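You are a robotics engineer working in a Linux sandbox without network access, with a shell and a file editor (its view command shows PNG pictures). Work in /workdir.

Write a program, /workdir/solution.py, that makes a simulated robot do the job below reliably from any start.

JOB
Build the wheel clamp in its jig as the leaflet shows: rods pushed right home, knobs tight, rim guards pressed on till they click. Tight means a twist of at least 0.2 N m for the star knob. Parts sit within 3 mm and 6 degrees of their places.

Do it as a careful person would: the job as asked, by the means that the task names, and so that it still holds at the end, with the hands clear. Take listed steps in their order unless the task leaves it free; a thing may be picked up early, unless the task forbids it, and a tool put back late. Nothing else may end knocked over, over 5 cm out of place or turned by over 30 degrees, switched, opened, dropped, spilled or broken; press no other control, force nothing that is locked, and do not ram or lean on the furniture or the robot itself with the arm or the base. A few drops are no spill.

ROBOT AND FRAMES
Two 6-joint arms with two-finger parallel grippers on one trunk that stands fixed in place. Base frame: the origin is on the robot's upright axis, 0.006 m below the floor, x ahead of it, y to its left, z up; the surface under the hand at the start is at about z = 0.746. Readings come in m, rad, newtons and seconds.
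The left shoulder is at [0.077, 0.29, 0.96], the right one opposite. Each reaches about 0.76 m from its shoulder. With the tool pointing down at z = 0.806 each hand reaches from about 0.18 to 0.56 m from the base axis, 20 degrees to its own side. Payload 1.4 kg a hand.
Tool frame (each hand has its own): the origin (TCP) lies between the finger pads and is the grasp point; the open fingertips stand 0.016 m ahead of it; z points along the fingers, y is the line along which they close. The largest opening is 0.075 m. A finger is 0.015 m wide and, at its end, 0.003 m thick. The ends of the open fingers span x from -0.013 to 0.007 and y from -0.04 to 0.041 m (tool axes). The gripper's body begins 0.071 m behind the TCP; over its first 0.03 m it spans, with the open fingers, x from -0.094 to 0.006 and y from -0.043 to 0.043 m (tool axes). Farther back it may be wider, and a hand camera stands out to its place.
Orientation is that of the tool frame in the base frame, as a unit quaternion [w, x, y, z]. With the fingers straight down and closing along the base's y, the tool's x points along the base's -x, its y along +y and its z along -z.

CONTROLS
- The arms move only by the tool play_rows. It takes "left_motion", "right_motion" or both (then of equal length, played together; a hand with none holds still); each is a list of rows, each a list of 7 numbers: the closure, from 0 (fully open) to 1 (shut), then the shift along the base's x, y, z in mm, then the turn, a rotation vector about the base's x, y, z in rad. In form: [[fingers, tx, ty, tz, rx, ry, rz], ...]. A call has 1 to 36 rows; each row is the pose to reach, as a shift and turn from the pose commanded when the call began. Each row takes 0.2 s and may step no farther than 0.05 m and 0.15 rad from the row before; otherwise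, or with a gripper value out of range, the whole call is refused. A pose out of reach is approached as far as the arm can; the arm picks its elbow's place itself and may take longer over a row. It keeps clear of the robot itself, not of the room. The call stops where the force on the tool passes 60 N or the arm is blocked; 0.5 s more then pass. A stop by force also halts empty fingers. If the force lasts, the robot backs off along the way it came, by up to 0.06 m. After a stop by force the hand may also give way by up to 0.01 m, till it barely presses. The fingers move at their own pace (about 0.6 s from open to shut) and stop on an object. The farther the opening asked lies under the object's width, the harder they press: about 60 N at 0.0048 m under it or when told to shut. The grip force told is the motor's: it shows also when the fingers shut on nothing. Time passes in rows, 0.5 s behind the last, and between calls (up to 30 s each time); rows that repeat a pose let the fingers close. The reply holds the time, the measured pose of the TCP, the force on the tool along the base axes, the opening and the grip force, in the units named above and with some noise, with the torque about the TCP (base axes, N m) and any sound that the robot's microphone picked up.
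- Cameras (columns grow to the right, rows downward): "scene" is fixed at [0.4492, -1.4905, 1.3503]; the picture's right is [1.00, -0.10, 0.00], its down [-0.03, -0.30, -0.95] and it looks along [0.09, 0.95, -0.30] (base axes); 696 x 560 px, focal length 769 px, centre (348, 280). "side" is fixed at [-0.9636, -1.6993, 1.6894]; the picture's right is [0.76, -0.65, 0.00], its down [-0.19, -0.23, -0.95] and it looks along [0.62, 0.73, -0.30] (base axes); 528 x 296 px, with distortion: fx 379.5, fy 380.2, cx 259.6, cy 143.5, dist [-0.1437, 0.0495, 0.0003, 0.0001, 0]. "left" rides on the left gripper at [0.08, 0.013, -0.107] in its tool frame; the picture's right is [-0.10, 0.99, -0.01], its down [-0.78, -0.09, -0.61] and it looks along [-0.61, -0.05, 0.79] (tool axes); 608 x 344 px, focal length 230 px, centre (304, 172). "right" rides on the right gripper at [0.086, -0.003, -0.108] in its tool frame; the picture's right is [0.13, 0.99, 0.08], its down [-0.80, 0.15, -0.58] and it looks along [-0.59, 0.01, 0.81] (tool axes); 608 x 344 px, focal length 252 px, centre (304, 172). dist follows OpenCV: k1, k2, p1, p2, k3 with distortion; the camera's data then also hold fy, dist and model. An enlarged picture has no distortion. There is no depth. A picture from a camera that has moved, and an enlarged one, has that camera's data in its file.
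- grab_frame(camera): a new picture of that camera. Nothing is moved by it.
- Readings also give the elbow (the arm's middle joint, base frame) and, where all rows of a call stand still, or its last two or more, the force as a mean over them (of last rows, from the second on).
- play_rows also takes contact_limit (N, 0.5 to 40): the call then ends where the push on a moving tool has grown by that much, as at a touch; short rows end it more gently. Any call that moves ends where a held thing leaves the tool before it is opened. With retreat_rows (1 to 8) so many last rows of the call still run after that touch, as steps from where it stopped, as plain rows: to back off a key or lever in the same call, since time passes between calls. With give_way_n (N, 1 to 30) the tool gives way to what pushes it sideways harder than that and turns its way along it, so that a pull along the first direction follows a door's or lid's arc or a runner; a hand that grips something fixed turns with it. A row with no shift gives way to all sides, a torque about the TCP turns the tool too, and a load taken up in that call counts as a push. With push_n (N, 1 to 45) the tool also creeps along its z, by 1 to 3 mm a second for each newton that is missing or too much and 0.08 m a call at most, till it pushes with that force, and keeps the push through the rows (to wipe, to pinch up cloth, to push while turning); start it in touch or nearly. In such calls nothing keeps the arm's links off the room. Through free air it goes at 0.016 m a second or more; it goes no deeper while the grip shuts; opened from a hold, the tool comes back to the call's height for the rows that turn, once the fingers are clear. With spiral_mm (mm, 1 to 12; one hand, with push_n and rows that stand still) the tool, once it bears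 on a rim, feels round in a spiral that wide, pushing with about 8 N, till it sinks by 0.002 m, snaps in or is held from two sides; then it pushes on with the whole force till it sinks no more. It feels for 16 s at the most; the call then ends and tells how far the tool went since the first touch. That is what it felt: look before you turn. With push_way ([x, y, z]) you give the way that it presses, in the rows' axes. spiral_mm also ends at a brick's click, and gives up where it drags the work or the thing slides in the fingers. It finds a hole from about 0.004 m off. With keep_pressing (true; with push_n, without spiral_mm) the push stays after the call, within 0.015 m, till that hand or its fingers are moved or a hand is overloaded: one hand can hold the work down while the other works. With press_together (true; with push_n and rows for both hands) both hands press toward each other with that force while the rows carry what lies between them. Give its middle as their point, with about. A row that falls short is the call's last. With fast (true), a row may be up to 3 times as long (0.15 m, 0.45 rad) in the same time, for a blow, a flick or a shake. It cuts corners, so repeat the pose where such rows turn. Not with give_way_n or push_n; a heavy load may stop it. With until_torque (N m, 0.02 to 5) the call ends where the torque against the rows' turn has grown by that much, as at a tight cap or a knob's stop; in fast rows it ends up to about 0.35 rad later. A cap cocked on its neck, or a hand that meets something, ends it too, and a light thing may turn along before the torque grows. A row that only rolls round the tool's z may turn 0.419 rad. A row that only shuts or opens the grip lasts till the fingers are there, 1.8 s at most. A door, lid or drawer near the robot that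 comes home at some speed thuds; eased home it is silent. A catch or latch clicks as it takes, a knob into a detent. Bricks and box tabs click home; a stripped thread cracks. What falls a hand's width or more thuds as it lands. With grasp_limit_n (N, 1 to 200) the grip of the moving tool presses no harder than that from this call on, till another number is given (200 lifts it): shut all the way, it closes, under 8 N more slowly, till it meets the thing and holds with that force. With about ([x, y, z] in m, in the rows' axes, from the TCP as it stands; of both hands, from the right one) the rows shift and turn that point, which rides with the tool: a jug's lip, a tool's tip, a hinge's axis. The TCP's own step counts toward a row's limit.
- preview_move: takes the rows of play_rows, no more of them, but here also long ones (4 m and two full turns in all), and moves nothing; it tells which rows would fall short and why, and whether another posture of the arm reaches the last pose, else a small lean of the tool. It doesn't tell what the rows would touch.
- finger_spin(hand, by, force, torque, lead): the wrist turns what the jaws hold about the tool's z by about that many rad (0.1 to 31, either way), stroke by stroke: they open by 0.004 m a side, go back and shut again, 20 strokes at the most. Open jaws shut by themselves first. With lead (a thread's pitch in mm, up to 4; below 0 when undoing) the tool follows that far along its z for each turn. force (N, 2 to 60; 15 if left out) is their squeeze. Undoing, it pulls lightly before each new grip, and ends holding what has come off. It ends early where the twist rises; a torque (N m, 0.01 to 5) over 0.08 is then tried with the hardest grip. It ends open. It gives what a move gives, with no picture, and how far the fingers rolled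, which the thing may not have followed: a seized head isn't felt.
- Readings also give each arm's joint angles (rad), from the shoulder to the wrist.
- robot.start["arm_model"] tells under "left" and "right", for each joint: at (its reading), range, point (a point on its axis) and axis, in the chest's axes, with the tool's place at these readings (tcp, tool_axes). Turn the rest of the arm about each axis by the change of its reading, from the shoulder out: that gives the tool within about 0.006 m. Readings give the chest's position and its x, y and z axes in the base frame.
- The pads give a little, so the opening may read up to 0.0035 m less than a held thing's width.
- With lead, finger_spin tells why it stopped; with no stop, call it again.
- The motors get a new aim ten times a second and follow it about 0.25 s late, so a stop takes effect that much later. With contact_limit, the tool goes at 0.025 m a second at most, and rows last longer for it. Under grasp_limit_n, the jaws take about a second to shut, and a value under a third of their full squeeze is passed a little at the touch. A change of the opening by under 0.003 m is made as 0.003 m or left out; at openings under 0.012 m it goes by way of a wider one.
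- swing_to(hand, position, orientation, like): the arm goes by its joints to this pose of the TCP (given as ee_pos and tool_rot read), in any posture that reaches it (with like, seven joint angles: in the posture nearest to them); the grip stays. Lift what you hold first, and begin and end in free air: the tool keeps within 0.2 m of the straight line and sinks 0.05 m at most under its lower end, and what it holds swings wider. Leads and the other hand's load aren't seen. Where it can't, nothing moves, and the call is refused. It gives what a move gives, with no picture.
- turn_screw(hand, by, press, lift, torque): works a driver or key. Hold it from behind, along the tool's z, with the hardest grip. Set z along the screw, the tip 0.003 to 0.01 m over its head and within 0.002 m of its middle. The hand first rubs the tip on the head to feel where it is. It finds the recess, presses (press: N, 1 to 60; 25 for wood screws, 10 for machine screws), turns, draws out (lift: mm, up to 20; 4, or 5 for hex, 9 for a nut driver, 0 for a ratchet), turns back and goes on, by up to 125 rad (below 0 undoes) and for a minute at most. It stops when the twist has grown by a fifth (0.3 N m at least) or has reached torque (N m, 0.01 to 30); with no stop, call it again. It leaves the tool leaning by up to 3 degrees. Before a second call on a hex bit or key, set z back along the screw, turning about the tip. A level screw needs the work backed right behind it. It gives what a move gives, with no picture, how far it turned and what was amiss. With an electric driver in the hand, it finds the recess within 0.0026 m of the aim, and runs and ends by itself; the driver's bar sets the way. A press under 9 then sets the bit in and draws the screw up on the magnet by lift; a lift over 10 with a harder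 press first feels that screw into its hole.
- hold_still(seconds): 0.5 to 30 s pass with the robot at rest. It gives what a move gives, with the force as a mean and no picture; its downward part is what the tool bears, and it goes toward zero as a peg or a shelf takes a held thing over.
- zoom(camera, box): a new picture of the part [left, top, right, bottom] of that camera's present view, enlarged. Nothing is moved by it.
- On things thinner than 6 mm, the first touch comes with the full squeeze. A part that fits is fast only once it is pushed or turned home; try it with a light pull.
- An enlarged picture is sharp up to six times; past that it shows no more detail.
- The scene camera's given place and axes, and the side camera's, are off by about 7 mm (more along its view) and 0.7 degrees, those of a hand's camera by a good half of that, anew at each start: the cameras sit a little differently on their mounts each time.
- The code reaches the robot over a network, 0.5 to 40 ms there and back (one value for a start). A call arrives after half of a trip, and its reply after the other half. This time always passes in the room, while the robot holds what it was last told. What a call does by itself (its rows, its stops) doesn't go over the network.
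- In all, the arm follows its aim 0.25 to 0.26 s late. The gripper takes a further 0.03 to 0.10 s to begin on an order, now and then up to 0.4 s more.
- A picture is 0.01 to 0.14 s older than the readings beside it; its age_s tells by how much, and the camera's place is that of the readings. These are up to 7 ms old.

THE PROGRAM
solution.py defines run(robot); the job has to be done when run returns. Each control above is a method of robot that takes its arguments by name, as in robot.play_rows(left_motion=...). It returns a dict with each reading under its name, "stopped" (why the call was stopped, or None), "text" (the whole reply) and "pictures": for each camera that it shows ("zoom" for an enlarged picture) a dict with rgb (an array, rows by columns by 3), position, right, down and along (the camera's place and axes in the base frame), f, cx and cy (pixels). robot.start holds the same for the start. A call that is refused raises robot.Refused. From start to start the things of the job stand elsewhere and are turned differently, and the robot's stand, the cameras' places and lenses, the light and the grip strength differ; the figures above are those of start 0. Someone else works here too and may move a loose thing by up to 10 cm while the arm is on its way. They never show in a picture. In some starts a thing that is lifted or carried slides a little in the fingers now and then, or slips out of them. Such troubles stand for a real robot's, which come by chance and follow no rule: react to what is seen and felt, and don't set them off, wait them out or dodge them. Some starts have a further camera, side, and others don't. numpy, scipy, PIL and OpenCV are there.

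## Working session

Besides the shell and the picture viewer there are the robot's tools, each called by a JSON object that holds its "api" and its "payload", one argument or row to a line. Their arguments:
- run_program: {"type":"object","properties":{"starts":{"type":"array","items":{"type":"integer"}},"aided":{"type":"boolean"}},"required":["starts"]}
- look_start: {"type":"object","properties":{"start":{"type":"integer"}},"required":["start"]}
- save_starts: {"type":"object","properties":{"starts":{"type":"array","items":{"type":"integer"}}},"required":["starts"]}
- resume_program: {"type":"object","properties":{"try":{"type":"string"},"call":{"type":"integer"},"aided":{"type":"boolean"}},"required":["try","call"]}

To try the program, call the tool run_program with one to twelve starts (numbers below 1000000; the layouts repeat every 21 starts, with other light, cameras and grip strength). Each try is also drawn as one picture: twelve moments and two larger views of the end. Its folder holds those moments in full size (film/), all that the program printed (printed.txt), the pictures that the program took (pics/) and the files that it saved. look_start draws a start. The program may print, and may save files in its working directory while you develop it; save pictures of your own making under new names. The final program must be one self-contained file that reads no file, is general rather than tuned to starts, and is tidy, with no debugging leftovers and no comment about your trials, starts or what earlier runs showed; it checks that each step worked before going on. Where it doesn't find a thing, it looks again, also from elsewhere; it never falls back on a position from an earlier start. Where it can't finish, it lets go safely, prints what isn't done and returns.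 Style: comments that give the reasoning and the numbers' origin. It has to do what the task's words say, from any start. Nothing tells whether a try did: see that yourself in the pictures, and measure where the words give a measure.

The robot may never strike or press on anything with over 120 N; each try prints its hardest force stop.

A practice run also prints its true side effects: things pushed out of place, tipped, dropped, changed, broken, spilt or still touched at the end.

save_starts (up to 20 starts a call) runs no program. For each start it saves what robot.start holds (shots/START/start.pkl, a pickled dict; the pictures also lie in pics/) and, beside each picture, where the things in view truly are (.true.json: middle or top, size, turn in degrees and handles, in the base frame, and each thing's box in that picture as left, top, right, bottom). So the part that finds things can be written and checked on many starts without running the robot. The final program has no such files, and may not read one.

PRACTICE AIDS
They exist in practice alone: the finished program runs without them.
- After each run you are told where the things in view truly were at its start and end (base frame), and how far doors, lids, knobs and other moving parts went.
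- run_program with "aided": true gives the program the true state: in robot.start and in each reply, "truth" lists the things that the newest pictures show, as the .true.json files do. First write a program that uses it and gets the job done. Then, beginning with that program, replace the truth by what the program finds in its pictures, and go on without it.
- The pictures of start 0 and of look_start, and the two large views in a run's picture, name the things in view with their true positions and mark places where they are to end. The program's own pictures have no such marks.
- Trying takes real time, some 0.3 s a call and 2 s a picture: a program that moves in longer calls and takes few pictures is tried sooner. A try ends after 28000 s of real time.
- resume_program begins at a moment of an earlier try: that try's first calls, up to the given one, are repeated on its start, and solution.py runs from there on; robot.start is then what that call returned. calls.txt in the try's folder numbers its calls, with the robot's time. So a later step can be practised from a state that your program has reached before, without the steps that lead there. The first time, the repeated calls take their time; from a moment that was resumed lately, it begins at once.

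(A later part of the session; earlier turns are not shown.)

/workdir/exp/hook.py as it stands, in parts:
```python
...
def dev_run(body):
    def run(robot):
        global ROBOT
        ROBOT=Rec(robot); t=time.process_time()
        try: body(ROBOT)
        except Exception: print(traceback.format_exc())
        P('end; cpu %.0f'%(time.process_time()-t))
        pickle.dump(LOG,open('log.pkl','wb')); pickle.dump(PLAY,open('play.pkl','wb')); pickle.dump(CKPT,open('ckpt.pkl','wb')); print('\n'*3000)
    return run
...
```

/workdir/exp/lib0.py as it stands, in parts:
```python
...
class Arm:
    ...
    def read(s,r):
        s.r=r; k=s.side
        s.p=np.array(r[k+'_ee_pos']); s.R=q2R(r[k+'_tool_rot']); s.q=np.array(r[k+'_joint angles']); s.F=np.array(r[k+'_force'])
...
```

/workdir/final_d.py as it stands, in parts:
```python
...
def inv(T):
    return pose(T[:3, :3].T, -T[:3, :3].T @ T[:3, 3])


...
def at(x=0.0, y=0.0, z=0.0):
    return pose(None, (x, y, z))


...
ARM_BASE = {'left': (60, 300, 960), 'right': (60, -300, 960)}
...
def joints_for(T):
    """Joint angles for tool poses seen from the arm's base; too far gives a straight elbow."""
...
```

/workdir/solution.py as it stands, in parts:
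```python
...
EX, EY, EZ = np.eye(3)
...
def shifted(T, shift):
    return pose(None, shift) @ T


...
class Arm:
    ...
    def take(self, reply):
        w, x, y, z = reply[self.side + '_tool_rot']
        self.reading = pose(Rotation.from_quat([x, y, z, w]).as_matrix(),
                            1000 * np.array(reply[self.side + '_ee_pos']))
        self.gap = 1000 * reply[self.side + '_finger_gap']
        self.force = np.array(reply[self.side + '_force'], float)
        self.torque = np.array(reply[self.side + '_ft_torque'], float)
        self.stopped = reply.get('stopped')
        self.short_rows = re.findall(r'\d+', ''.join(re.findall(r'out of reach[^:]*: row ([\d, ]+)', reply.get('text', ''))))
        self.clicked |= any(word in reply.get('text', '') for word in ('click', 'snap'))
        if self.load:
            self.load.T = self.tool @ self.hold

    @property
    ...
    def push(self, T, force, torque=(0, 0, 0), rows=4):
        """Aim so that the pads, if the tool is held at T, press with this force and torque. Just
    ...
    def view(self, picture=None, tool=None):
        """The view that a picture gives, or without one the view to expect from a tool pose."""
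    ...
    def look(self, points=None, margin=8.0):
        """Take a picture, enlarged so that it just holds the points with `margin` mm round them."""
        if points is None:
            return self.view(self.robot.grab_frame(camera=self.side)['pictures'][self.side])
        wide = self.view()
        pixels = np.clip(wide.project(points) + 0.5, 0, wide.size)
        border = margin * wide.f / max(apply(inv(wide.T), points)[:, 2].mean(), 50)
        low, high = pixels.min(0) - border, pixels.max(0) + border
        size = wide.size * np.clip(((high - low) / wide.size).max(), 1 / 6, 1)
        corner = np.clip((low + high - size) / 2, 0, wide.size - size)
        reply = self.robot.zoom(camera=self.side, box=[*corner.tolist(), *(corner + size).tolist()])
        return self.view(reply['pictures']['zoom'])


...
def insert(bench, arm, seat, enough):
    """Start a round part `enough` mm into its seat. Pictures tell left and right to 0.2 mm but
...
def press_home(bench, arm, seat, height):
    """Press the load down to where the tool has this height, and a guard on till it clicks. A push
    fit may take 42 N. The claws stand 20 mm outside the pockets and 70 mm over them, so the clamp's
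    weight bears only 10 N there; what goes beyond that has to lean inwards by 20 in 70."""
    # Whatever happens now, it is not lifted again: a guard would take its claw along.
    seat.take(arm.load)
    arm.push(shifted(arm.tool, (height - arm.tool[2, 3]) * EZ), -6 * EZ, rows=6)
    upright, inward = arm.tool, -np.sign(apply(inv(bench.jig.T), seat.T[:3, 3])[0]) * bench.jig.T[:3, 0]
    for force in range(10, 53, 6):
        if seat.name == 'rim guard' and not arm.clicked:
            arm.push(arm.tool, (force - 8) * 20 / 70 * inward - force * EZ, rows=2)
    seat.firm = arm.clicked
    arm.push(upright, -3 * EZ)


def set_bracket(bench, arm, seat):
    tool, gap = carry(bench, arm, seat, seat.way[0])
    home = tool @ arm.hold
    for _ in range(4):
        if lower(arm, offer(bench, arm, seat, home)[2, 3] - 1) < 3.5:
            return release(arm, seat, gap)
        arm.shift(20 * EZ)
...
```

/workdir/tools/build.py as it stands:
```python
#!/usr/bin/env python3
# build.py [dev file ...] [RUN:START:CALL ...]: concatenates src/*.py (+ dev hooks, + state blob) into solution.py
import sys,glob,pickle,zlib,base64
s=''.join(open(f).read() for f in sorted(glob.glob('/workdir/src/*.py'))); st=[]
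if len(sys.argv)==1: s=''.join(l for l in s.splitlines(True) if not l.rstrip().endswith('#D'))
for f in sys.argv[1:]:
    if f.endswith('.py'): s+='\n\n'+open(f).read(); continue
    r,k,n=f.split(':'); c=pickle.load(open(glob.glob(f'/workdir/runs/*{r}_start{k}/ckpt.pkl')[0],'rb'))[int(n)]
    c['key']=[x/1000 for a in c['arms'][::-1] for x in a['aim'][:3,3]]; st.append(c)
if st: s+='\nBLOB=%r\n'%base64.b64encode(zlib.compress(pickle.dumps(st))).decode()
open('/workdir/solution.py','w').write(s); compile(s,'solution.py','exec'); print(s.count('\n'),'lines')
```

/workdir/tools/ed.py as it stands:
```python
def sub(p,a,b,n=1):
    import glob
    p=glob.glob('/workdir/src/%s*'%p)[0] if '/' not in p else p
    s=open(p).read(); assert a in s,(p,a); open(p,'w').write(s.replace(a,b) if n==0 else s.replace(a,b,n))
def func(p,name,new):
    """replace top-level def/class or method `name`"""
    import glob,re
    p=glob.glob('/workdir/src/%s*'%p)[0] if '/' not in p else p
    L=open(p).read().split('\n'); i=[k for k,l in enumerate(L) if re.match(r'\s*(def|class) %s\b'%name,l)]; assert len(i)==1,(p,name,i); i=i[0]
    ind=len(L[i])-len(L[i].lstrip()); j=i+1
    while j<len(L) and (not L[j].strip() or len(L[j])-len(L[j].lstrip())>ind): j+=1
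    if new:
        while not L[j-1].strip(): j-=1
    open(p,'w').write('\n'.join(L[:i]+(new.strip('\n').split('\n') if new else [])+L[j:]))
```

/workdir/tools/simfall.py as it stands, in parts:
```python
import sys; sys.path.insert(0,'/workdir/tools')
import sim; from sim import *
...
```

View /workdir/v/a.png

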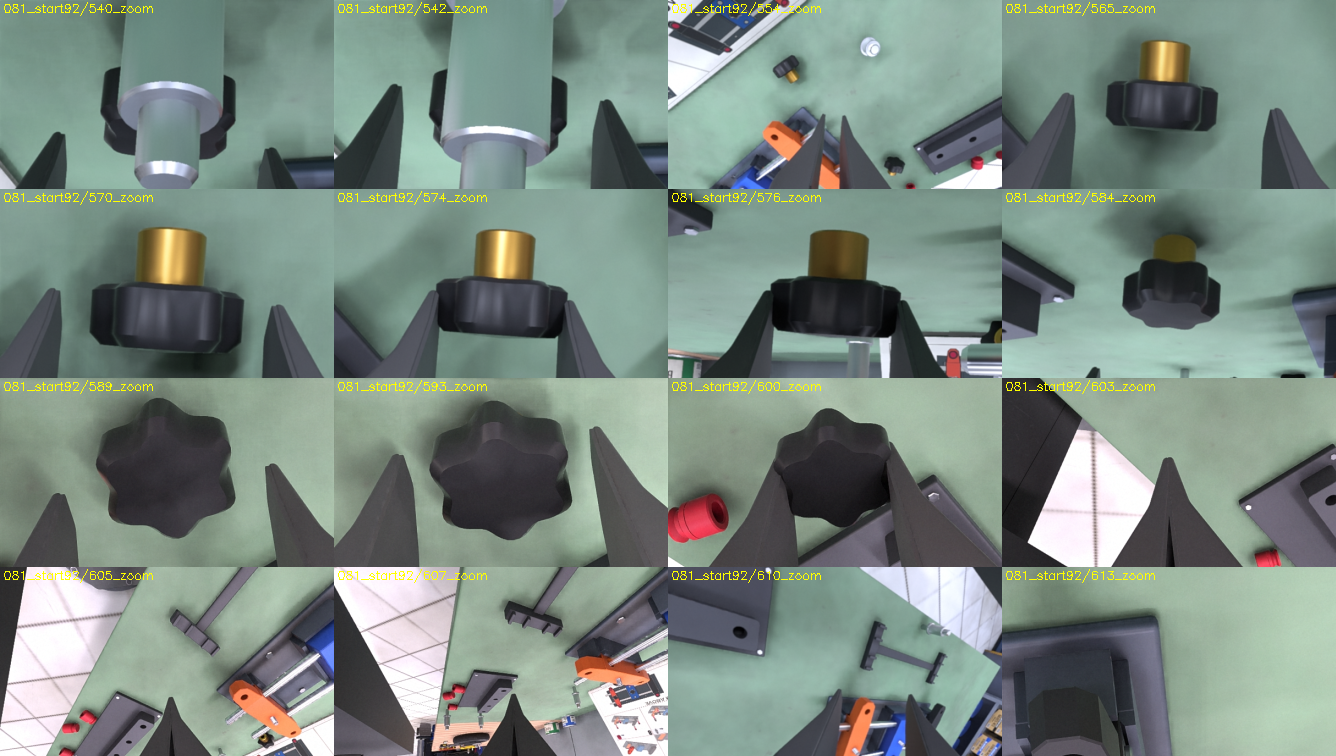

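View /workdir/v/b.png

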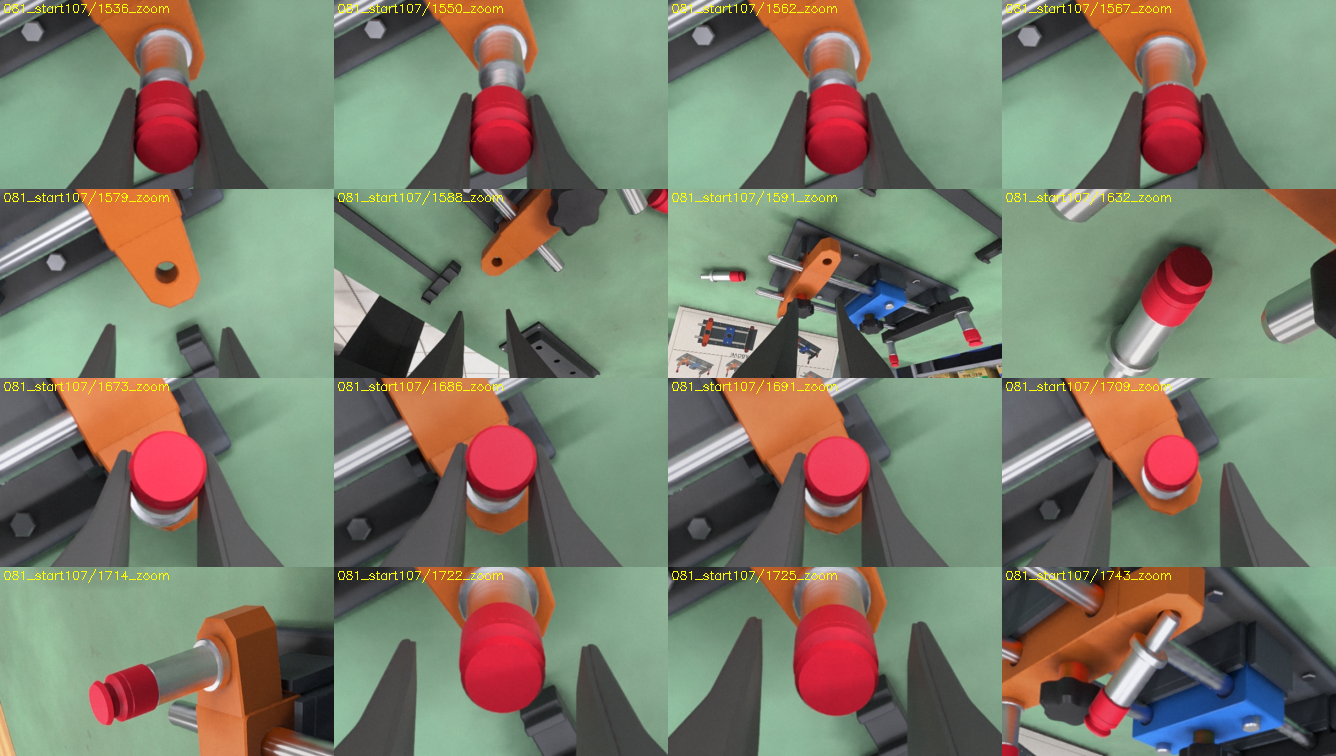

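```bash
cd /workdir && python3 - <<'EOF'
import json,glob,numpy as np
def show(run,a,b):
    pics=sorted(int(f.split('/')[-1].split('_')[0]) for f in glob.glob(f'runs/{run}/pics/*zoom.json'))
    calls=[l.split() for l in open(f'runs/{run}/calls.txt')]
    z=[c for c in calls if c[3]=='zoom']; m={c[0]:p for c,p in zip(z,pics)}; inv={p:int(c) for c,p in m.items()}
    print(run,len(z),len(pics))
    print(' '.join('%s:%s%s'%(c[0],c[1],'[z%d]'%m[c[0]] if c[0] in m else '') for c in calls[inv[a]-1:inv[b]]))
    d=json.load(open(f'runs/{run}/pics/{a}_zoom.json')); print(d['position'],d['along'],d['right'])
show('081_start107',1562,1579); show('081_start107',1686,1709); show('081_start107',1725,1741); show('081_start92',600,603);show('081_start92',603,605)
EOF
grep -h "press \(34\|40\|46\|52\)" runs/0[4-8]*/printed.txt | awk '{print $4}' | sort | uniq -c; grep -h "press 52" runs/0[4-8]*/printed.txt | head; grep -h "click" runs/080_start56/printed.txt | head -3;  grep -h "press " runs/0[4-8]*/printed.txt | grep True | awk '{print $4}' | sort | uniq -c
```

```text
081_start107 511 511
1493:2293.4[z1562] 1494:2294.3 1495:2296.0 1496:2297.3 1497:2298.6 1498:2298.7[z1567] 1499:2300.5 1500:2301.4 1501:2302.3 1502:2303.3 1503:2304.2 1504:2305.1 1505:2306.1 1506:2307.5 1507:2308.4 1508:2309.3 1509:2311.2 1510:2311.2[z1579]
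[0.5141, -0.0365, 0.9888] [-0.3849, 0.3234, -0.8645] [-0.5615, -0.8254, -0.0588]
081_start107 511 511
1615:2548.7[z1686] 1616:2550.6 1617:2551.9 1618:2553.2 1619:2554.5 1620:2554.5[z1691] 1621:2556.4 1622:2557.3 1623:2558.3 1624:2559.2 1625:2560.1 1626:2561.0 1627:2561.9 1628:2562.9 1629:2564.3 1630:2565.2 1631:2566.1 1632:2567.0 1633:2568.0 1634:2569.9 1635:2570.8 1636:2571.7 1637:2573.6 1638:2573.7[z1709]
[0.4291, 0.0142, 1.0071] [0.1496, 0.008, -0.9887] [-0.5521, -0.8289, -0.0903]
081_start107 511 511
1654:2605.9[z1725] 1655:2608.0 1656:2609.2 1657:2610.9 1658:2611.8 1659:2612.8 1660:2613.7 1661:2614.6 1662:2615.5 1663:2616.4 1664:2617.9 1665:2618.8 1666:2620.5 1667:2621.4 1668:2622.3 1669:2624.3 1670:2624.3[z1741]
[0.5015, -0.0289, 0.9809] [-0.3127, 0.2843, -0.9063] [-0.5665, -0.8217, -0.0623]
081_start92 271 271
549:908.9[z600] 550:911.0 551:912.5 552:912.6[z603]
[0.4178, -0.0125, 0.9186] [-0.3026, -0.4906, -0.8172] [0.7956, -0.6022, 0.0668]
081_start92 271 271
552:912.6[z603] 553:916.4 554:916.4[z605]
[0.3641, 0.0538, 0.9848] [-0.3057, -0.4853, -0.8192] [0.7934, -0.6055, 0.0625]
     35 34
     16 40
      3 46
      1 52
[1130 1748s]    press 52 [-8.2 -0.5 34.1] False
     33 10
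     46 16
     26 22
     15 28
     19 34
     13 40
      2 46
```

```bash
cd /workdir && cat > /tmp/m.py <<'EOF'
import glob,re,pickle,numpy as np,importlib.util
sp=importlib.util.spec_from_file_location('s','/workdir/final_d.py'); S=importlib.util.module_from_spec(sp); sp.loader.exec_module(S)
np.set_printoptions(suppress=True,precision=0,linewidth=200)
for f in sorted(glob.glob('runs/0[4-8]*/printed.txt')):
    L=[(int(m[0]),int(m[1]),m[2]) for m in re.findall(r'\[(\d+) \d+s\]    press (\d+) .*(True|False)',open(f).read())]
    if not L: continue
    try: PL={p['n']:p for p in pickle.load(open(f.replace('printed.txt','play.pkl'),'rb'))}
    except Exception: continue
    for i,(n,F,c) in enumerate(L):
        if F==10: n0=n-1
        if F>=34 and (i+1==len(L) or L[i+1][1]==10):
            p0,p=PL[n0],PL[n]; base=S.at(*S.ARM_BASE[p['side']])
            q=S.joints_for(S.inv(base)@p0['reading']); qa=S.joints_for(S.inv(base)@p['aim'])
            d=lambda k:(PL[k]['reading']-p0['reading'])[:3,3] if k in PL else None
            print(f[5:17],n,p['side'][0],F,c[0],'at',p0['reading'][:2,3],'el %.1f q5 %.0f roll %.0f tilt %.0f'%(q[2],*np.degrees(q[4:]),np.degrees(np.arccos(-p0['reading'][2,2]))),'lag',np.degrees(qa-q)[3:],'d',d(n),'back',d(n+1),d(n+2))
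EOF
python3 /tmp/m.py | sed -E 's/\. +/ /g; s/\.\]/]/g; s/\[ +/[/g; s/  +/ /g; s/_start/:/'
```

```text
040:15/ 1143 r 34 T at [473 132] el 0.9 q5 40 roll -112 tilt 44 lag [9 -21 -0] d [-2 -3 -20] back [0 -0 1] [1 -0 3]
040:15/ 1327 r 40 T at [480 -113] el 1.3 q5 -1 roll -88 tilt 3 lag [-12 -3 -1] d [-6 -2 -14] back [-0 -0 1] [-0 -0 1]
040:16/ 1071 l 34 T at [592 59] el 0.8 q5 -9 roll -21 tilt 31 lag [21 4 0] d [-11 -0 -19] back [1 -0 -0] [2 -0 0]
040:16/ 1253 r 34 T at [430 -170] el 2.1 q5 65 roll 75 tilt 66 lag [0 -20 1] d [-4 -1 -11] back [1 1 -0] [1 2 0]
040:17/ 1034 l 40 T at [453 106] el 1.5 q5 9 roll 38 tilt 16 lag [-8 -2 2] d [-0 6 -12] back [0 -0 -0] [1 -0 0]
040:17/ 1099 r 40 T at [428 -130] el 1.4 q5 -0 roll 25 tilt 1 lag [-17 8 0] d [2 -3 -10] back [0 0 -0] [-0 1 0]
040:2/p 1145 l 34 T at [611 239] el 1.0 q5 -0 roll -5 tilt 28 lag [20 0 1] d [-12 3 -18] back [-1 0 -1] [-1 1 0]
040:2/p 1321 r 40 T at [452 9] el 1.0 q5 4 roll -100 tilt 5 lag [-2 -6 0] d [4 -3 -17] back [3 -0 -3] [4 -1 -2]
043:3/p 1144 r 34 T at [598 -81] el 0.8 q5 -9 roll -11 tilt 32 lag [19 -1 0] d [-9 -0 -18] back [-1 1 0] [0 1 1]
043:7/p 1007 r 34 T at [546 79] el 0.8 q5 18 roll 18 tilt 40 lag [16 -8 0] d [-6 -5 -20] back [1 1 -0] [2 1 1]
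045:22/ 1060 l 40 T at [653 313] el 0.8 q5 4 roll 10 tilt 33 lag [18 -1 -0] d [-11 3 -17] back [-1 -0 -1] [-0 0 -0]
045:22/ 1120 l 40 T at [631 60] el 0.8 q5 3 roll 6 tilt 39 lag [17 3 0] d [-11 1 -18] back [-1 -2 -0] [-1 -2 0]
045:22/ 1184 l 40 T at [500 322] el 1.2 q5 -3 roll -72 tilt 3 lag [-14 -7 -3] d [3 -1 -11] back [1 2 -1] [1 1 -0]
045:22/ 1221 r 34 T at [474 60] el 0.8 q5 35 roll -99 tilt 35 lag [4 -17 2] d [0 -4 -15] back [2 -0 0] [3 -0 1]
049:44/ 1282 l 34 T at [613 238] el 0.8 q5 -22 roll 104 tilt 24 lag [18 21 -1] d [-6 -1 -20] back [1 -0 -2] [2 0 -1]
049:44/ 1320 r 34 T at [597 3] el 0.8 q5 22 roll 33 tilt 42 lag [14 -8 -0] d [-10 -1 -18] back [1 -0 -0] [2 -2 1]
049:44/ 1364 l 34 T at [466 262] el 1.7 q5 45 roll -79 tilt 46 lag [-6 -18 -0] d [3 4 -5] back [1 1 1] [1 2 2]
049:44/ 1401 r 34 T at [442 13] el 1.3 q5 44 roll -87 tilt 44 lag [-2 -18 2] d [1 -3 -11] back [1 -0 0] [2 -1 1]
049:48/ 1266 l 34 T at [668 237] el 0.9 q5 19 roll 19 tilt 41 lag [16 -4 1] d [-8 -2 -19] back [1 -2 0] [1 -2 1]
049:48/ 1440 l 40 T at [539 238] el 1.2 q5 42 roll -92 tilt 42 lag [-9 -17 -2] d [3 4 -8] back [-1 0 1] [-1 -0 1]
049:48/ 1486 r 34 T at [538 -18] el 0.7 q5 -43 roll 93 tilt 43 lag [-1 17 1] d [1 -4 -10] back [0 0 0] [0 1 1]
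051:47/ 1045 l 34 T at [615 300] el 0.9 q5 4 roll 3 tilt 27 lag [18 -2 -0] d [-11 2 -19] back [-2 0 -2] [-1 0 -1]
051:47/ 1089 r 40 T at [605 47] el 1.2 q5 -8 roll -6 tilt 56 lag [-1 -1 -0] d [0 3 -8] back [-3 -0 -8] [-2 1 -7]
051:47/ 1130 l 52 F at [466 294] el 1.4 q5 -32 roll 68 tilt 34 lag [-24 24 3] d [1 -10 -40] back [1 -7 -13] [1 -7 -15]
051:47/ 1157 l 40 T at [472 299] el 1.4 q5 3 roll -62 tilt 3 lag [-15 -9 -1] d [0 4 -14] back [1 3 -2] [2 3 -2]
051:47/ 1202 l 46 T at [457 47] el 1.4 q5 -45 roll 90 tilt 45 lag [-5 18 1] d [-0 -2 -17] back [-1 -2 -8] [-1 -3 -10]
051:50/ 1162 r 46 T at [392 8] el 1.5 q5 41 roll -85 tilt 41 lag [-2 -18 3] d [0 -2 -12] back [1 0 0] [2 1 1]
052:54/ 1050 r 34 T at [533 -47] el 1.0 q5 3 roll 13 tilt 24 lag [17 -2 1] d [-11 -1 -17] back [-0 -0 -1] [0 -0 -0]
052:57/ 1327 l 34 T at [490 137] el 1.5 q5 46 roll -94 tilt 46 lag [-6 -18 -2] d [1 4 -6] back [-0 -0 0] [-0 -0 1]
052:61/ 998 r 34 T at [582 29] el 0.7 q5 46 roll -114 tilt 50 lag [9 -19 -1] d [-8 1 -18] back [-0 -1 1] [1 -1 3]
052:70/ 1124 r 40 T at [546 80] el 0.7 q5 18 roll 18 tilt 40 lag [23 -8 0] d [-8 -4 -18] back [1 1 -1] [1 2 1]
052:70/ 1166 r 34 T at [567 -165] el 0.9 q5 -47 roll 92 tilt 47 lag [3 19 -1] d [-5 -1 -8] back [0 -0 1] [0 -0 2]
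052:70/ 1230 l 40 T at [404 73] el 1.4 q5 -1 roll 50 tilt 2 lag [-14 2 1] d [0 3 -13] back [0 0 -3] [1 1 -3]
052:70/ 1294 r 40 T at [424 -171] el 1.7 q5 43 roll -83 tilt 45 lag [-11 -19 -4] d [0 -0 -7] back [1 1 -1] [2 0 -1]
074:85/ 951 l 34 T at [654 316] el 0.8 q5 4 roll 10 tilt 33 lag [17 0 -0] d [-10 2 -17] back [0 -1 -1] [1 -0 1]
```

```bash
cd /workdir && python3 - <<'EOF'
import sys; sys.path.insert(0,'/workdir/tools')
from ed import *
sub('90_','''    seat.firm = arm.clicked
    arm.push(upright, -3 * EZ)
''','''    seat.firm = arm.clicked
    # The arm's links give by 0.2 to 0.5 mm a newton, but the fingers may have slid down as well.
    # So the hand comes back in steps and only while the push lasts, or it would lift the claw.
    for _ in range(5):
        sunk = max((upright - arm.tool)[2, 3] - 0.2 * max(arm.force[2], 0), 0)
        arm.push(shifted(upright, -sunk * EZ), -3 * EZ)
        P('   back %.1f' % sunk, arm.force)  #D
        if not sunk or arm.force[2] < 8:
            break
''')
sub('40_','''        self.clicked |= any(word in reply.get('text', '') for word in ('click', 'snap'))
        if self.load:
            self.load.T = self.tool @ self.hold
''','''        self.listen(reply)
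        if self.load:
            self.load.T = self.tool @ self.hold

    def listen(self, reply):
        self.clicked |= bool(re.search(r'click|snap(?!shot)', reply.get('text', '')))
''')
sub('40_','''        return self.view(reply['pictures']['zoom'])''','''        self.listen(reply)
        return self.view(reply['pictures']['zoom'])''')
EOF
grep -rhoiE ".{50}(click|snap).{40}" runs/*/printed.txt | sort | uniq -c | sort -rn | head -4 | cut -c1-200
cat > exp/z.py <<'EOF'
def run(robot):
    print(robot.zoom(camera='right', box=[100,50,400,220])['text'])
EOF
python3 tools/build.py; cp solution.py final_e.py; cp exp/z.py solution.py
```

```text
3149 lines
```

{"api": "resume_program", "payload": {
  "try": "081_start91",
  "call": 1
}}

```text
start 91: the program ran to its end; ended at 3 s after 1 calls; force stops 0; side effects: none; picture: runs/082_start91/film.png
truly, at the start (base frame, m): end bracket middle [0.582, 0.305, 0.746], turned -35.0 degrees; head carriage middle [0.273, 0.255, 0.753], turned -16.0 degrees; sliding bracket middle [0.413, 0.311, 0.753], turned -124.0 degrees; guide rod middle [0.296, -0.057, 0.751], turned -176.0 degrees; guide rod middle [0.378, -0.088, 0.737], turned -177.0 degrees; clamp claw middle [0.518, -0.403, 0.763], turned 116.0 degrees; clamp claw middle [0.483, -0.468, 0.763], turned 171.0 degrees; clamp claw middle [0.625, -0.152, 0.763], turned 33.0 degrees; clamp claw middle [0.254, -0.19, 0.763], turned -53.0 degrees; star knob middle [0.546, -0.24, 0.746], turned 65.0 degrees; star knob middle [0.602, -0.294, 0.746], turned -46.0 degrees; rim guard middle [0.265, -0.276, 0.74], turned 158.0 degrees; rim guard middle [0.314, -0.281, 0.74], turned -94.0 degrees; rim guard middle [0.34, -0.479, 0.75], turned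 -99.0 degrees; rim guard middle [0.421, -0.552, 0.74], turned 39.0 degrees
truly, at the end (base frame, m): end bracket middle [0.582, 0.305, 0.746], turned -35.0 degrees; head carriage middle [0.273, 0.255, 0.753], turned -16.0 degrees; sliding bracket middle [0.413, 0.311, 0.753], turned -124.0 degrees; guide rod middle [0.296, -0.057, 0.751], turned -176.0 degrees; guide rod middle [0.378, -0.088, 0.737], turned -177.0 degrees; clamp claw middle [0.518, -0.403, 0.763], turned 116.0 degrees; clamp claw middle [0.483, -0.468, 0.763], turned 171.0 degrees; clamp claw middle [0.625, -0.152, 0.763], turned 33.0 degrees; clamp claw middle [0.254, -0.19, 0.763], turned -53.0 degrees; star knob middle [0.546, -0.24, 0.746], turned 65.0 degrees; star knob middle [0.602, -0.294, 0.746], turned -46.0 degrees; rim guard middle [0.265, -0.276, 0.74], turned 158.0 degrees; rim guard middle [0.314, -0.281, 0.74], turned -94.0 degrees; rim guard middle [0.34, -0.479, 0.75], turned -99.0 degrees; rim guard middle [0.421, -0.552, 0.74], turned 39.0 degrees
2.02 times; it has an f, cx and cy of its own
```

```bash
cd /workdir && cp final_e.py solution.py
```

```text
(no output)
```

```bash
cd /workdir && sed -i 's/snap(?!shot)/snap/' src/40_arm.py && python3 tools/build.py && cp solution.py final_e.py
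```

```text
3149 lines
```

{"api": "run_program", "payload": {
  "starts": [128,94,95,96,97]
}}

```text
start 128: the simulator could not run this start; take another

start 94: the simulator could not run this start; take another

start 95: the simulator could not run this start; take another

start 96: the simulator could not run this start; take another

start 97: the simulator could not run this start; take another
```

```bash
cd /workdir; df -h /workdir /tmp 2>&1; du -sh runs shots v /tmp/bash_jobs* 2>/dev/null; free -m; ls -d runs/08*; ls runs/083* 2>/dev/null | head -20; ps aux --sort=-%mem | head -6 | cut -c1-160; python3 -c "import ast;ast.parse(open('solution.py').read());import importlib;import solution;print('imports ok')"
```

```text
Filesystem      Size  Used Avail Use% Mounted on
/dev/vda        252G   16G   66G  20% /
/dev/vda        252G   16G   66G  20% /
15G	runs
102M	shots
33M	v
68K	/tmp/bash_jobs.1000
               total        used        free      shared  buff/cache   available
Mem:            3984         419        3265          13         599        3565
Swap:              0           0           0
runs/080_start56
runs/081_start107
runs/081_start127
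runs/081_start91
runs/081_start92
runs/081_start93
runs/082_start91
runs/083_start128
runs/083_start94
runs/083_start95
runs/083_start96
runs/083_start97
runs/083_start128:
pics
printed.txt
solution.py

runs/083_start94:
pics
printed.txt
solution.py

runs/083_start95:
pics
printed.txt
solution.py

runs/083_start96:
pics
printed.txt
solution.py

USER       PID %CPU %MEM    VSZ   RSS TTY      STAT START   TIME COMMAND
root         1  0.5  0.3  69028 15844 ?        S<Ll Jan04  10:36 /process_api --firecracker-init --addr 0.0.0.0:2024 --max-ws-buffer-size 32768 --block-local-co
agent    27367  0.0  0.1   7112  4232 ?        R    19:45   0:00 ps aux --sort=-%mem
agent      450  0.0  0.0   6088  3600 ?        Ss   Jan04   0:01 bash /dev/fd/3
agent    27369  0.0  0.0   7696  3356 ?        S    19:45   0:00 cut -c1-160
imports ok
```

```bash
cd /workdir && for d in runs/083_*; do echo $d $(ls $d/pics | wc -l) $(wc -c < $d/printed.txt) $(stat -c %y $d/solution.py | cut -c12-19) $(ls -t $d/pics | head -1) $(stat -c %y $d/pics/$(ls -t $d/pics | head -1) | cut -c12-19); head -c 300 $d/printed.txt; done; df -i /workdir | tail -1; diff final_d.py solution.py
```

```text
runs/083_start128 360 0 19:29:31 000_left.json 00:00:00
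runs/083_start94 340 150 19:29:35 000_left.json 00:00:00
Trying again: the left arm did not get there (stopped in row 4 (left hand): the held thing left the tool; the commanded pose is now the measured one)
runs/083_start95 430 55 19:29:29 000_left.json 00:00:00
Trying again: the head carriage is gone from its place
runs/083_start96 354 0 19:30:08 000_left.json 00:00:00
runs/083_start97 346 51 19:29:28 000_left.json 00:00:00
Trying again: the star knob is gone from its place
/dev/vda       16777216 130582 16646634    1% /
1069c1069
<         self.clicked |= any(word in reply.get('text', '') for word in ('click', 'snap'))
---
>         self.listen(reply)
1072a1073,1075
>     def listen(self, reply):
>         self.clicked |= bool(re.search(r'click|snap', reply.get('text', '')))
> 
1234a1238
>         self.listen(reply)
2731c2735,2741
<     arm.push(upright, -3 * EZ)
---
>     # The arm's links give by 0.2 to 0.5 mm a newton, but the fingers may have slid down as well.
>     # So the hand comes back in steps and only while the push lasts, or it would lift the claw.
>     for _ in range(5):
>         sunk = max((upright - arm.tool)[2, 3] - 0.2 * max(arm.force[2], 0), 0)
>         arm.push(shifted(upright, -sunk * EZ), -3 * EZ)
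>         if not sunk or arm.force[2] < 8:
>             break
```

{"api": "run_program", "payload": {
  "starts": [149,98,99]
}}

```text
start 149: the program ran to its end; ended at 1950 s after 1275 calls; force stops 0; side effects: none; picture: runs/084_start149/film.png
truly, at the start (base frame, m): end bracket middle [0.663, 0.159, 0.757], turned -19.0 degrees; head carriage middle [0.365, 0.48, 0.764], turned 179.0 degrees; sliding bracket middle [0.495, 0.393, 0.764], turned 158.0 degrees; guide rod middle [0.316, 0.148, 0.749], turned 180.0 degrees; guide rod middle [0.393, 0.106, 0.762], turned 178.0 degrees; clamp claw middle [0.545, 0.076, 0.781], turned -173.0 degrees; clamp claw middle [0.412, -0.452, 0.773], turned -79.0 degrees; clamp claw middle [0.452, -0.089, 0.773], turned 169.0 degrees; clamp claw middle [0.549, -0.273, 0.773], turned -98.0 degrees; star knob middle [0.666, -0.079, 0.757], turned -121.0 degrees; star knob middle [0.629, -0.147, 0.757], turned -159.0 degrees; rim guard middle [0.348, -0.1, 0.751], turned 137.0 degrees; rim guard middle [0.335, -0.235, 0.759], turned 8.0 degrees; rim guard middle [0.352, -0.193, 0.761], turned -94.0 degrees; rim guard middle [0.355, -0.266, 0.761], turned -115.0 degrees
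truly, at the end (base frame, m): end bracket middle [0.543, 0.243, 0.789], turned -92.0 degrees; head carriage middle [0.538, 0.12, 0.796], turned 88.0 degrees; sliding bracket middle [0.534, -0.001, 0.796], turned 88.0 degrees; guide rod middle [0.5, 0.101, 0.788], turned 178.0 degrees; guide rod middle [0.575, 0.098, 0.788], turned -2.0 degrees; clamp claw middle [0.461, 0.002, 0.816], turned 180.0 degrees; clamp claw middle [0.47, 0.244, 0.816], turned -80.0 degrees; clamp claw middle [0.615, 0.238, 0.816], turned 168.0 degrees; clamp claw middle [0.606, -0.004, 0.816], turned -38.0 degrees; star knob middle [0.534, -0.001, 0.819], turned -137.0 degrees; star knob middle [0.538, 0.12, 0.819], turned -166.0 degrees; rim guard middle [0.47, 0.244, 0.846], turned 97.0 degrees; rim guard middle [0.461, 0.002, 0.846], turned 154.0 degrees; rim guard middle [0.615, 0.238, 0.846], turned -48.0 degrees; rim guard middle [0.606, -0.004, 0.846], turned -122.0 degrees
Trying again: the right arm did not get there (it fell short)
The clamp is built.

start 98: the program ran to its end; ended at 2163 s after 1348 calls; force stops 0; side effects: none; picture: runs/084_start98/film.png
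truly, at the start (base frame, m): end bracket middle [0.527, 0.324, 0.751], turned -23.0 degrees; head carriage middle [0.314, 0.227, 0.758], turned -77.0 degrees; sliding bracket middle [0.412, 0.396, 0.758], turned 24.0 degrees; guide rod middle [0.238, 0.002, 0.743], turned 1.0 degrees; guide rod middle [0.353, -0.012, 0.743], turned 178.0 degrees; clamp claw middle [0.597, -0.341, 0.767], turned 52.0 degrees; clamp claw middle [0.637, -0.288, 0.767], turned 19.0 degrees; clamp claw middle [0.437, -0.212, 0.767], turned 59.0 degrees; clamp claw middle [0.517, -0.313, 0.767], turned -64.0 degrees; star knob middle [0.3, -0.438, 0.758], turned -140.0 degrees; star knob middle [0.448, -0.386, 0.751], turned 170.0 degrees; rim guard middle [0.284, -0.155, 0.745], turned -131.0 degrees; rim guard middle [0.245, -0.258, 0.745], turned 7.0 degrees; rim guard middle [0.367, -0.194, 0.745], turned -106.0 degrees; rim guard middle [0.4, -0.555, 0.745], turned -117.0 degrees
truly, at the end (base frame, m): end bracket middle [0.458, 0.135, 0.783], turned -88.0 degrees; head carriage middle [0.462, 0.012, 0.79], turned -88.0 degrees; sliding bracket middle [0.467, -0.11, 0.79], turned 92.0 degrees; guide rod middle [0.426, -0.01, 0.782], turned -178.0 degrees; guide rod middle [0.501, -0.008, 0.782], turned -178.0 degrees; clamp claw middle [0.386, 0.131, 0.81], turned 80.0 degrees; clamp claw middle [0.394, -0.112, 0.81], turned 22.0 degrees; clamp claw middle [0.531, 0.136, 0.81], turned -128.0 degrees; clamp claw middle [0.54, -0.108, 0.81], turned 66.0 degrees; star knob middle [0.467, -0.11, 0.813], turned 99.0 degrees; star knob middle [0.462, 0.012, 0.813], turned -45.0 degrees; rim guard middle [0.386, 0.131, 0.841], turned 161.0 degrees; rim guard middle [0.394, -0.112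, 0.841], turned -76.0 degrees; rim guard middle [0.54, -0.108, 0.841], turned 174.0 degrees; rim guard middle [0.531, 0.136, 0.841], turned -107.0 degrees
Trying again: the right arm did not get there (stopped in row 5 (right hand): the held thing left the tool; the commanded pose is now the measured one)
The clamp is built.

start 99: the program ran to its end; ended at 2143 s after 1389 calls; force stops 0; side effects: none; picture: runs/084_start99/film.png
truly, at the start (base frame, m): end bracket middle [0.531, 0.459, 0.761], turned -106.0 degrees; head carriage middle [0.425, 0.235, 0.767], turned -63.0 degrees; sliding bracket middle [0.667, 0.256, 0.767], turned 16.0 degrees; guide rod middle [0.46, -0.003, 0.752], turned 177.0 degrees; guide rod middle [0.417, -0.001, 0.765], turned 179.0 degrees; clamp claw middle [0.506, -0.064, 0.784], turned 37.0 degrees; clamp claw middle [0.685, -0.014, 0.777], turned -56.0 degrees; clamp claw middle [0.668, -0.234, 0.777], turned 71.0 degrees; clamp claw middle [0.373, -0.339, 0.784], turned 130.0 degrees; star knob middle [0.502, -0.268, 0.76], turned -34.0 degrees; star knob middle [0.603, -0.288, 0.76], turned 131.0 degrees; rim guard middle [0.405, -0.187, 0.754], turned 166.0 degrees; rim guard middle [0.357, -0.222, 0.754], turned -54.0 degrees; rim guard middle [0.35, -0.388, 0.762], turned 167.0 degrees; rim guard middle [0.359, -0.579, 0.754], turned 110.0 degrees
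truly, at the end (base frame, m): end bracket middle [0.561, 0.126, 0.793], turned -91.0 degrees; head carriage middle [0.56, 0.002, 0.799], turned -91.0 degrees; sliding bracket middle [0.558, -0.12, 0.799], turned -91.0 degrees; guide rod middle [0.522, -0.022, 0.792], turned 179.0 degrees; guide rod middle [0.597, -0.023, 0.792], turned -1.0 degrees; clamp claw middle [0.634, 0.124, 0.82], turned -27.0 degrees; clamp claw middle [0.632, -0.121, 0.82], turned -38.0 degrees; clamp claw middle [0.485, -0.118, 0.82], turned 19.0 degrees; clamp claw middle [0.488, 0.125, 0.82], turned 158.0 degrees; star knob middle [0.558, -0.12, 0.822], turned -6.0 degrees; star knob middle [0.56, 0.002, 0.822], turned -75.0 degrees; rim guard middle [0.634, 0.124, 0.85], turned 90.0 degrees; rim guard middle [0.485, -0.118, 0.85], turned 152.0 degrees; rim guard middle [0.488, 0.125, 0.85], turned 165.0 degrees; rim guard middle [0.632, -0.121, 0.85], turned -109.0 degrees
Trying again: the clamp claw is not between the fingers
Trying again: the clamp claw did not stay where it was put
The clamp is built.
```

```bash
cd /workdir && cmp solution.py final_e.py && echo same
```

```text
same
```

{"api": "run_program", "payload": {
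  "starts": [100,101,102]
}}

```text
start 100: the program ran to its end; ended at 1901 s after 1286 calls; force stops 0; side effects: none; picture: runs/085_start100/film.png
truly, at the start (base frame, m): end bracket middle [0.69, 0.275, 0.745], turned 115.0 degrees; head carriage middle [0.402, 0.263, 0.752], turned 16.0 degrees; sliding bracket middle [0.569, 0.173, 0.752], turned 78.0 degrees; guide rod middle [0.3, 0.027, 0.737], turned 173.0 degrees; guide rod middle [0.403, -0.033, 0.737], turned 172.0 degrees; clamp claw middle [0.488, -0.415, 0.761], turned -168.0 degrees; clamp claw middle [0.539, -0.499, 0.761], turned 163.0 degrees; clamp claw middle [0.357, -0.265, 0.761], turned 153.0 degrees; clamp claw middle [0.33, -0.219, 0.761], turned -89.0 degrees; star knob middle [0.758, -0.387, 0.745], turned -74.0 degrees; star knob middle [0.472, -0.457, 0.745], turned -20.0 degrees; rim guard middle [0.289, -0.288, 0.739], turned -136.0 degrees; rim guard middle [0.322, -0.394, 0.747], turned -75.0 degrees; rim guard middle [0.323, -0.346, 0.749], turned -86.0 degrees; rim guard middle [0.279, -0.588, 0.739], turned 175.0 degrees
truly, at the end (base frame, m): end bracket middle [0.524, 0.065, 0.777], turned -94.0 degrees; head carriage middle [0.516, -0.057, 0.784], turned 86.0 degrees; sliding bracket middle [0.508, -0.178, 0.784], turned 86.0 degrees; guide rod middle [0.477, -0.076, 0.776], turned 176.0 degrees; guide rod middle [0.551, -0.081, 0.776], turned 176.0 degrees; clamp claw middle [0.58, -0.183, 0.804], turned -128.0 degrees; clamp claw middle [0.597, 0.059, 0.804], turned -177.0 degrees; clamp claw middle [0.436, -0.172, 0.804], turned 150.0 degrees; clamp claw middle [0.452, 0.068, 0.804], turned -90.0 degrees; star knob middle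 [0.508, -0.178, 0.806], turned -41.0 degrees; star knob middle [0.516, -0.057, 0.806], turned -20.0 degrees; rim guard middle [0.436, -0.172, 0.834], turned 164.0 degrees; rim guard middle [0.58, -0.183, 0.834], turned -145.0 degrees; rim guard middle [0.597, 0.059, 0.834], turned -50.0 degrees; rim guard middle [0.452, 0.068, 0.834], turned 135.0 degrees
Trying again: the rim guard is gone from its place
The clamp is built.

start 101: the program ran to its end; ended at 1729 s after 1147 calls; force stops 0; side effects: none; picture: runs/085_start101/film.png
truly, at the start (base frame, m): end bracket middle [0.617, 0.36, 0.747], turned -119.0 degrees; head carriage middle [0.382, 0.421, 0.754], turned 25.0 degrees; sliding bracket middle [0.421, 0.208, 0.754], turned -88.0 degrees; guide rod middle [0.415, -0.055, 0.739], turned 173.0 degrees; guide rod middle [0.371, -0.016, 0.752], turned 174.0 degrees; clamp claw middle [0.446, -0.467, 0.763], turned 127.0 degrees; clamp claw middle [0.318, -0.223, 0.763], turned -101.0 degrees; clamp claw middle [0.598, -0.2, 0.763], turned 57.0 degrees; clamp claw middle [0.408, -0.341, 0.763], turned 126.0 degrees; star knob middle [0.622, -0.141, 0.747], turned 16.0 degrees; star knob middle [0.559, -0.382, 0.747], turned -38.0 degrees; rim guard middle [0.286, -0.323, 0.751], turned -113.0 degrees; rim guard middle [0.246, -0.362, 0.741], turned 70.0 degrees; rim guard middle [0.357, -0.529, 0.741], turned 103.0 degrees; rim guard middle [0.389, -0.416, 0.741], turned 137.0 degrees
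truly, at the end (base frame, m): end bracket middle [0.529, 0.105, 0.779], turned -97.0 degrees; head carriage middle [0.515, -0.018, 0.786], turned -97.0 degrees; sliding bracket middle [0.501, -0.14, 0.786], turned -97.0 degrees; guide rod middle [0.475, -0.035, 0.778], turned 173.0 degrees; guide rod middle [0.55, -0.045, 0.778], turned 173.0 degrees; clamp claw middle [0.456, 0.112, 0.806], turned 121.0 degrees; clamp claw middle [0.428, -0.131, 0.806], turned -109.0 degrees; clamp claw middle [0.574, -0.148, 0.806], turned 58.0 degrees; clamp claw middle [0.602, 0.096, 0.806], turned 97.0 degrees; star knob middle [0.501, -0.14, 0.809], turned 16.0 degrees; star knob middle [0.515, -0.018, 0.809], turned 16.0 degrees; rim guard middle [0.602, 0.096, 0.837], turned -110.0 degrees; rim guard middle [0.428, -0.131, 0.837], turned 127.0 degrees; rim guard middle [0.456, 0.112, 0.837], turned -63.0 degrees; rim guard middle [0.574, -0.148, 0.837], turned -96.0 degrees
The clamp is built.

start 102: the program ran to its end; ended at 1900 s after 1266 calls; force stops 0; side effects: none; picture: runs/085_start102/film.png
truly, at the start (base frame, m): end bracket middle [0.443, 0.393, 0.75], turned 95.0 degrees; head carriage middle [0.513, 0.478, 0.757], turned -76.0 degrees; sliding bracket middle [0.346, 0.637, 0.757], turned -108.0 degrees; guide rod middle [0.315, 0.187, 0.755], turned -174.0 degrees; guide rod middle [0.363, 0.192, 0.755], turned -174.0 degrees; clamp claw middle [0.566, -0.223, 0.766], turned 54.0 degrees; clamp claw middle [0.593, -0.023, 0.766], turned 107.0 degrees; clamp claw middle [0.494, -0.163, 0.766], turned 26.0 degrees; clamp claw middle [0.705, -0.102, 0.766], turned 38.0 degrees; star knob middle [0.361, -0.121, 0.757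], turned -49.0 degrees; star knob middle [0.62, -0.131, 0.749], turned 8.0 degrees; rim guard middle [0.395, 0.004, 0.744], turned 102.0 degrees; rim guard middle [0.631, 0.106, 0.746], turned -106.0 degrees; rim guard middle [0.319, -0.196, 0.744], turned 128.0 degrees; rim guard middle [0.35, -0.238, 0.751], turned -41.0 degrees
truly, at the end (base frame, m): end bracket middle [0.492, 0.337, 0.783], turned -85.0 degrees; head carriage middle [0.504, 0.211, 0.789], turned -84.0 degrees; sliding bracket middle [0.517, 0.087, 0.789], turned -84.0 degrees; guide rod middle [0.545, 0.193, 0.782], turned -174.0 degrees; guide rod middle [0.468, 0.186, 0.782], turned -174.0 degrees; clamp claw middle [0.418, 0.328, 0.81], turned -149.0 degrees; clamp claw middle [0.591, 0.095, 0.81], turned 114.0 degrees; clamp claw middle [0.566, 0.342, 0.81], turned -76.0 degrees; clamp claw middle [0.442, 0.079, 0.81], turned 45.0 degrees; star knob middle [0.504, 0.211, 0.813], turned 130.0 degrees; star knob middle [0.517, 0.087, 0.813], turned -115.0 degrees; rim guard middle [0.591, 0.095, 0.841], turned -123.0 degrees; rim guard middle [0.566, 0.342, 0.841], turned -146.0 degrees; rim guard middle [0.418, 0.328, 0.841], turned 127.0 degrees; rim guard middle [0.442, 0.079, 0.841], turned 147.0 degrees
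The clamp is built.
```

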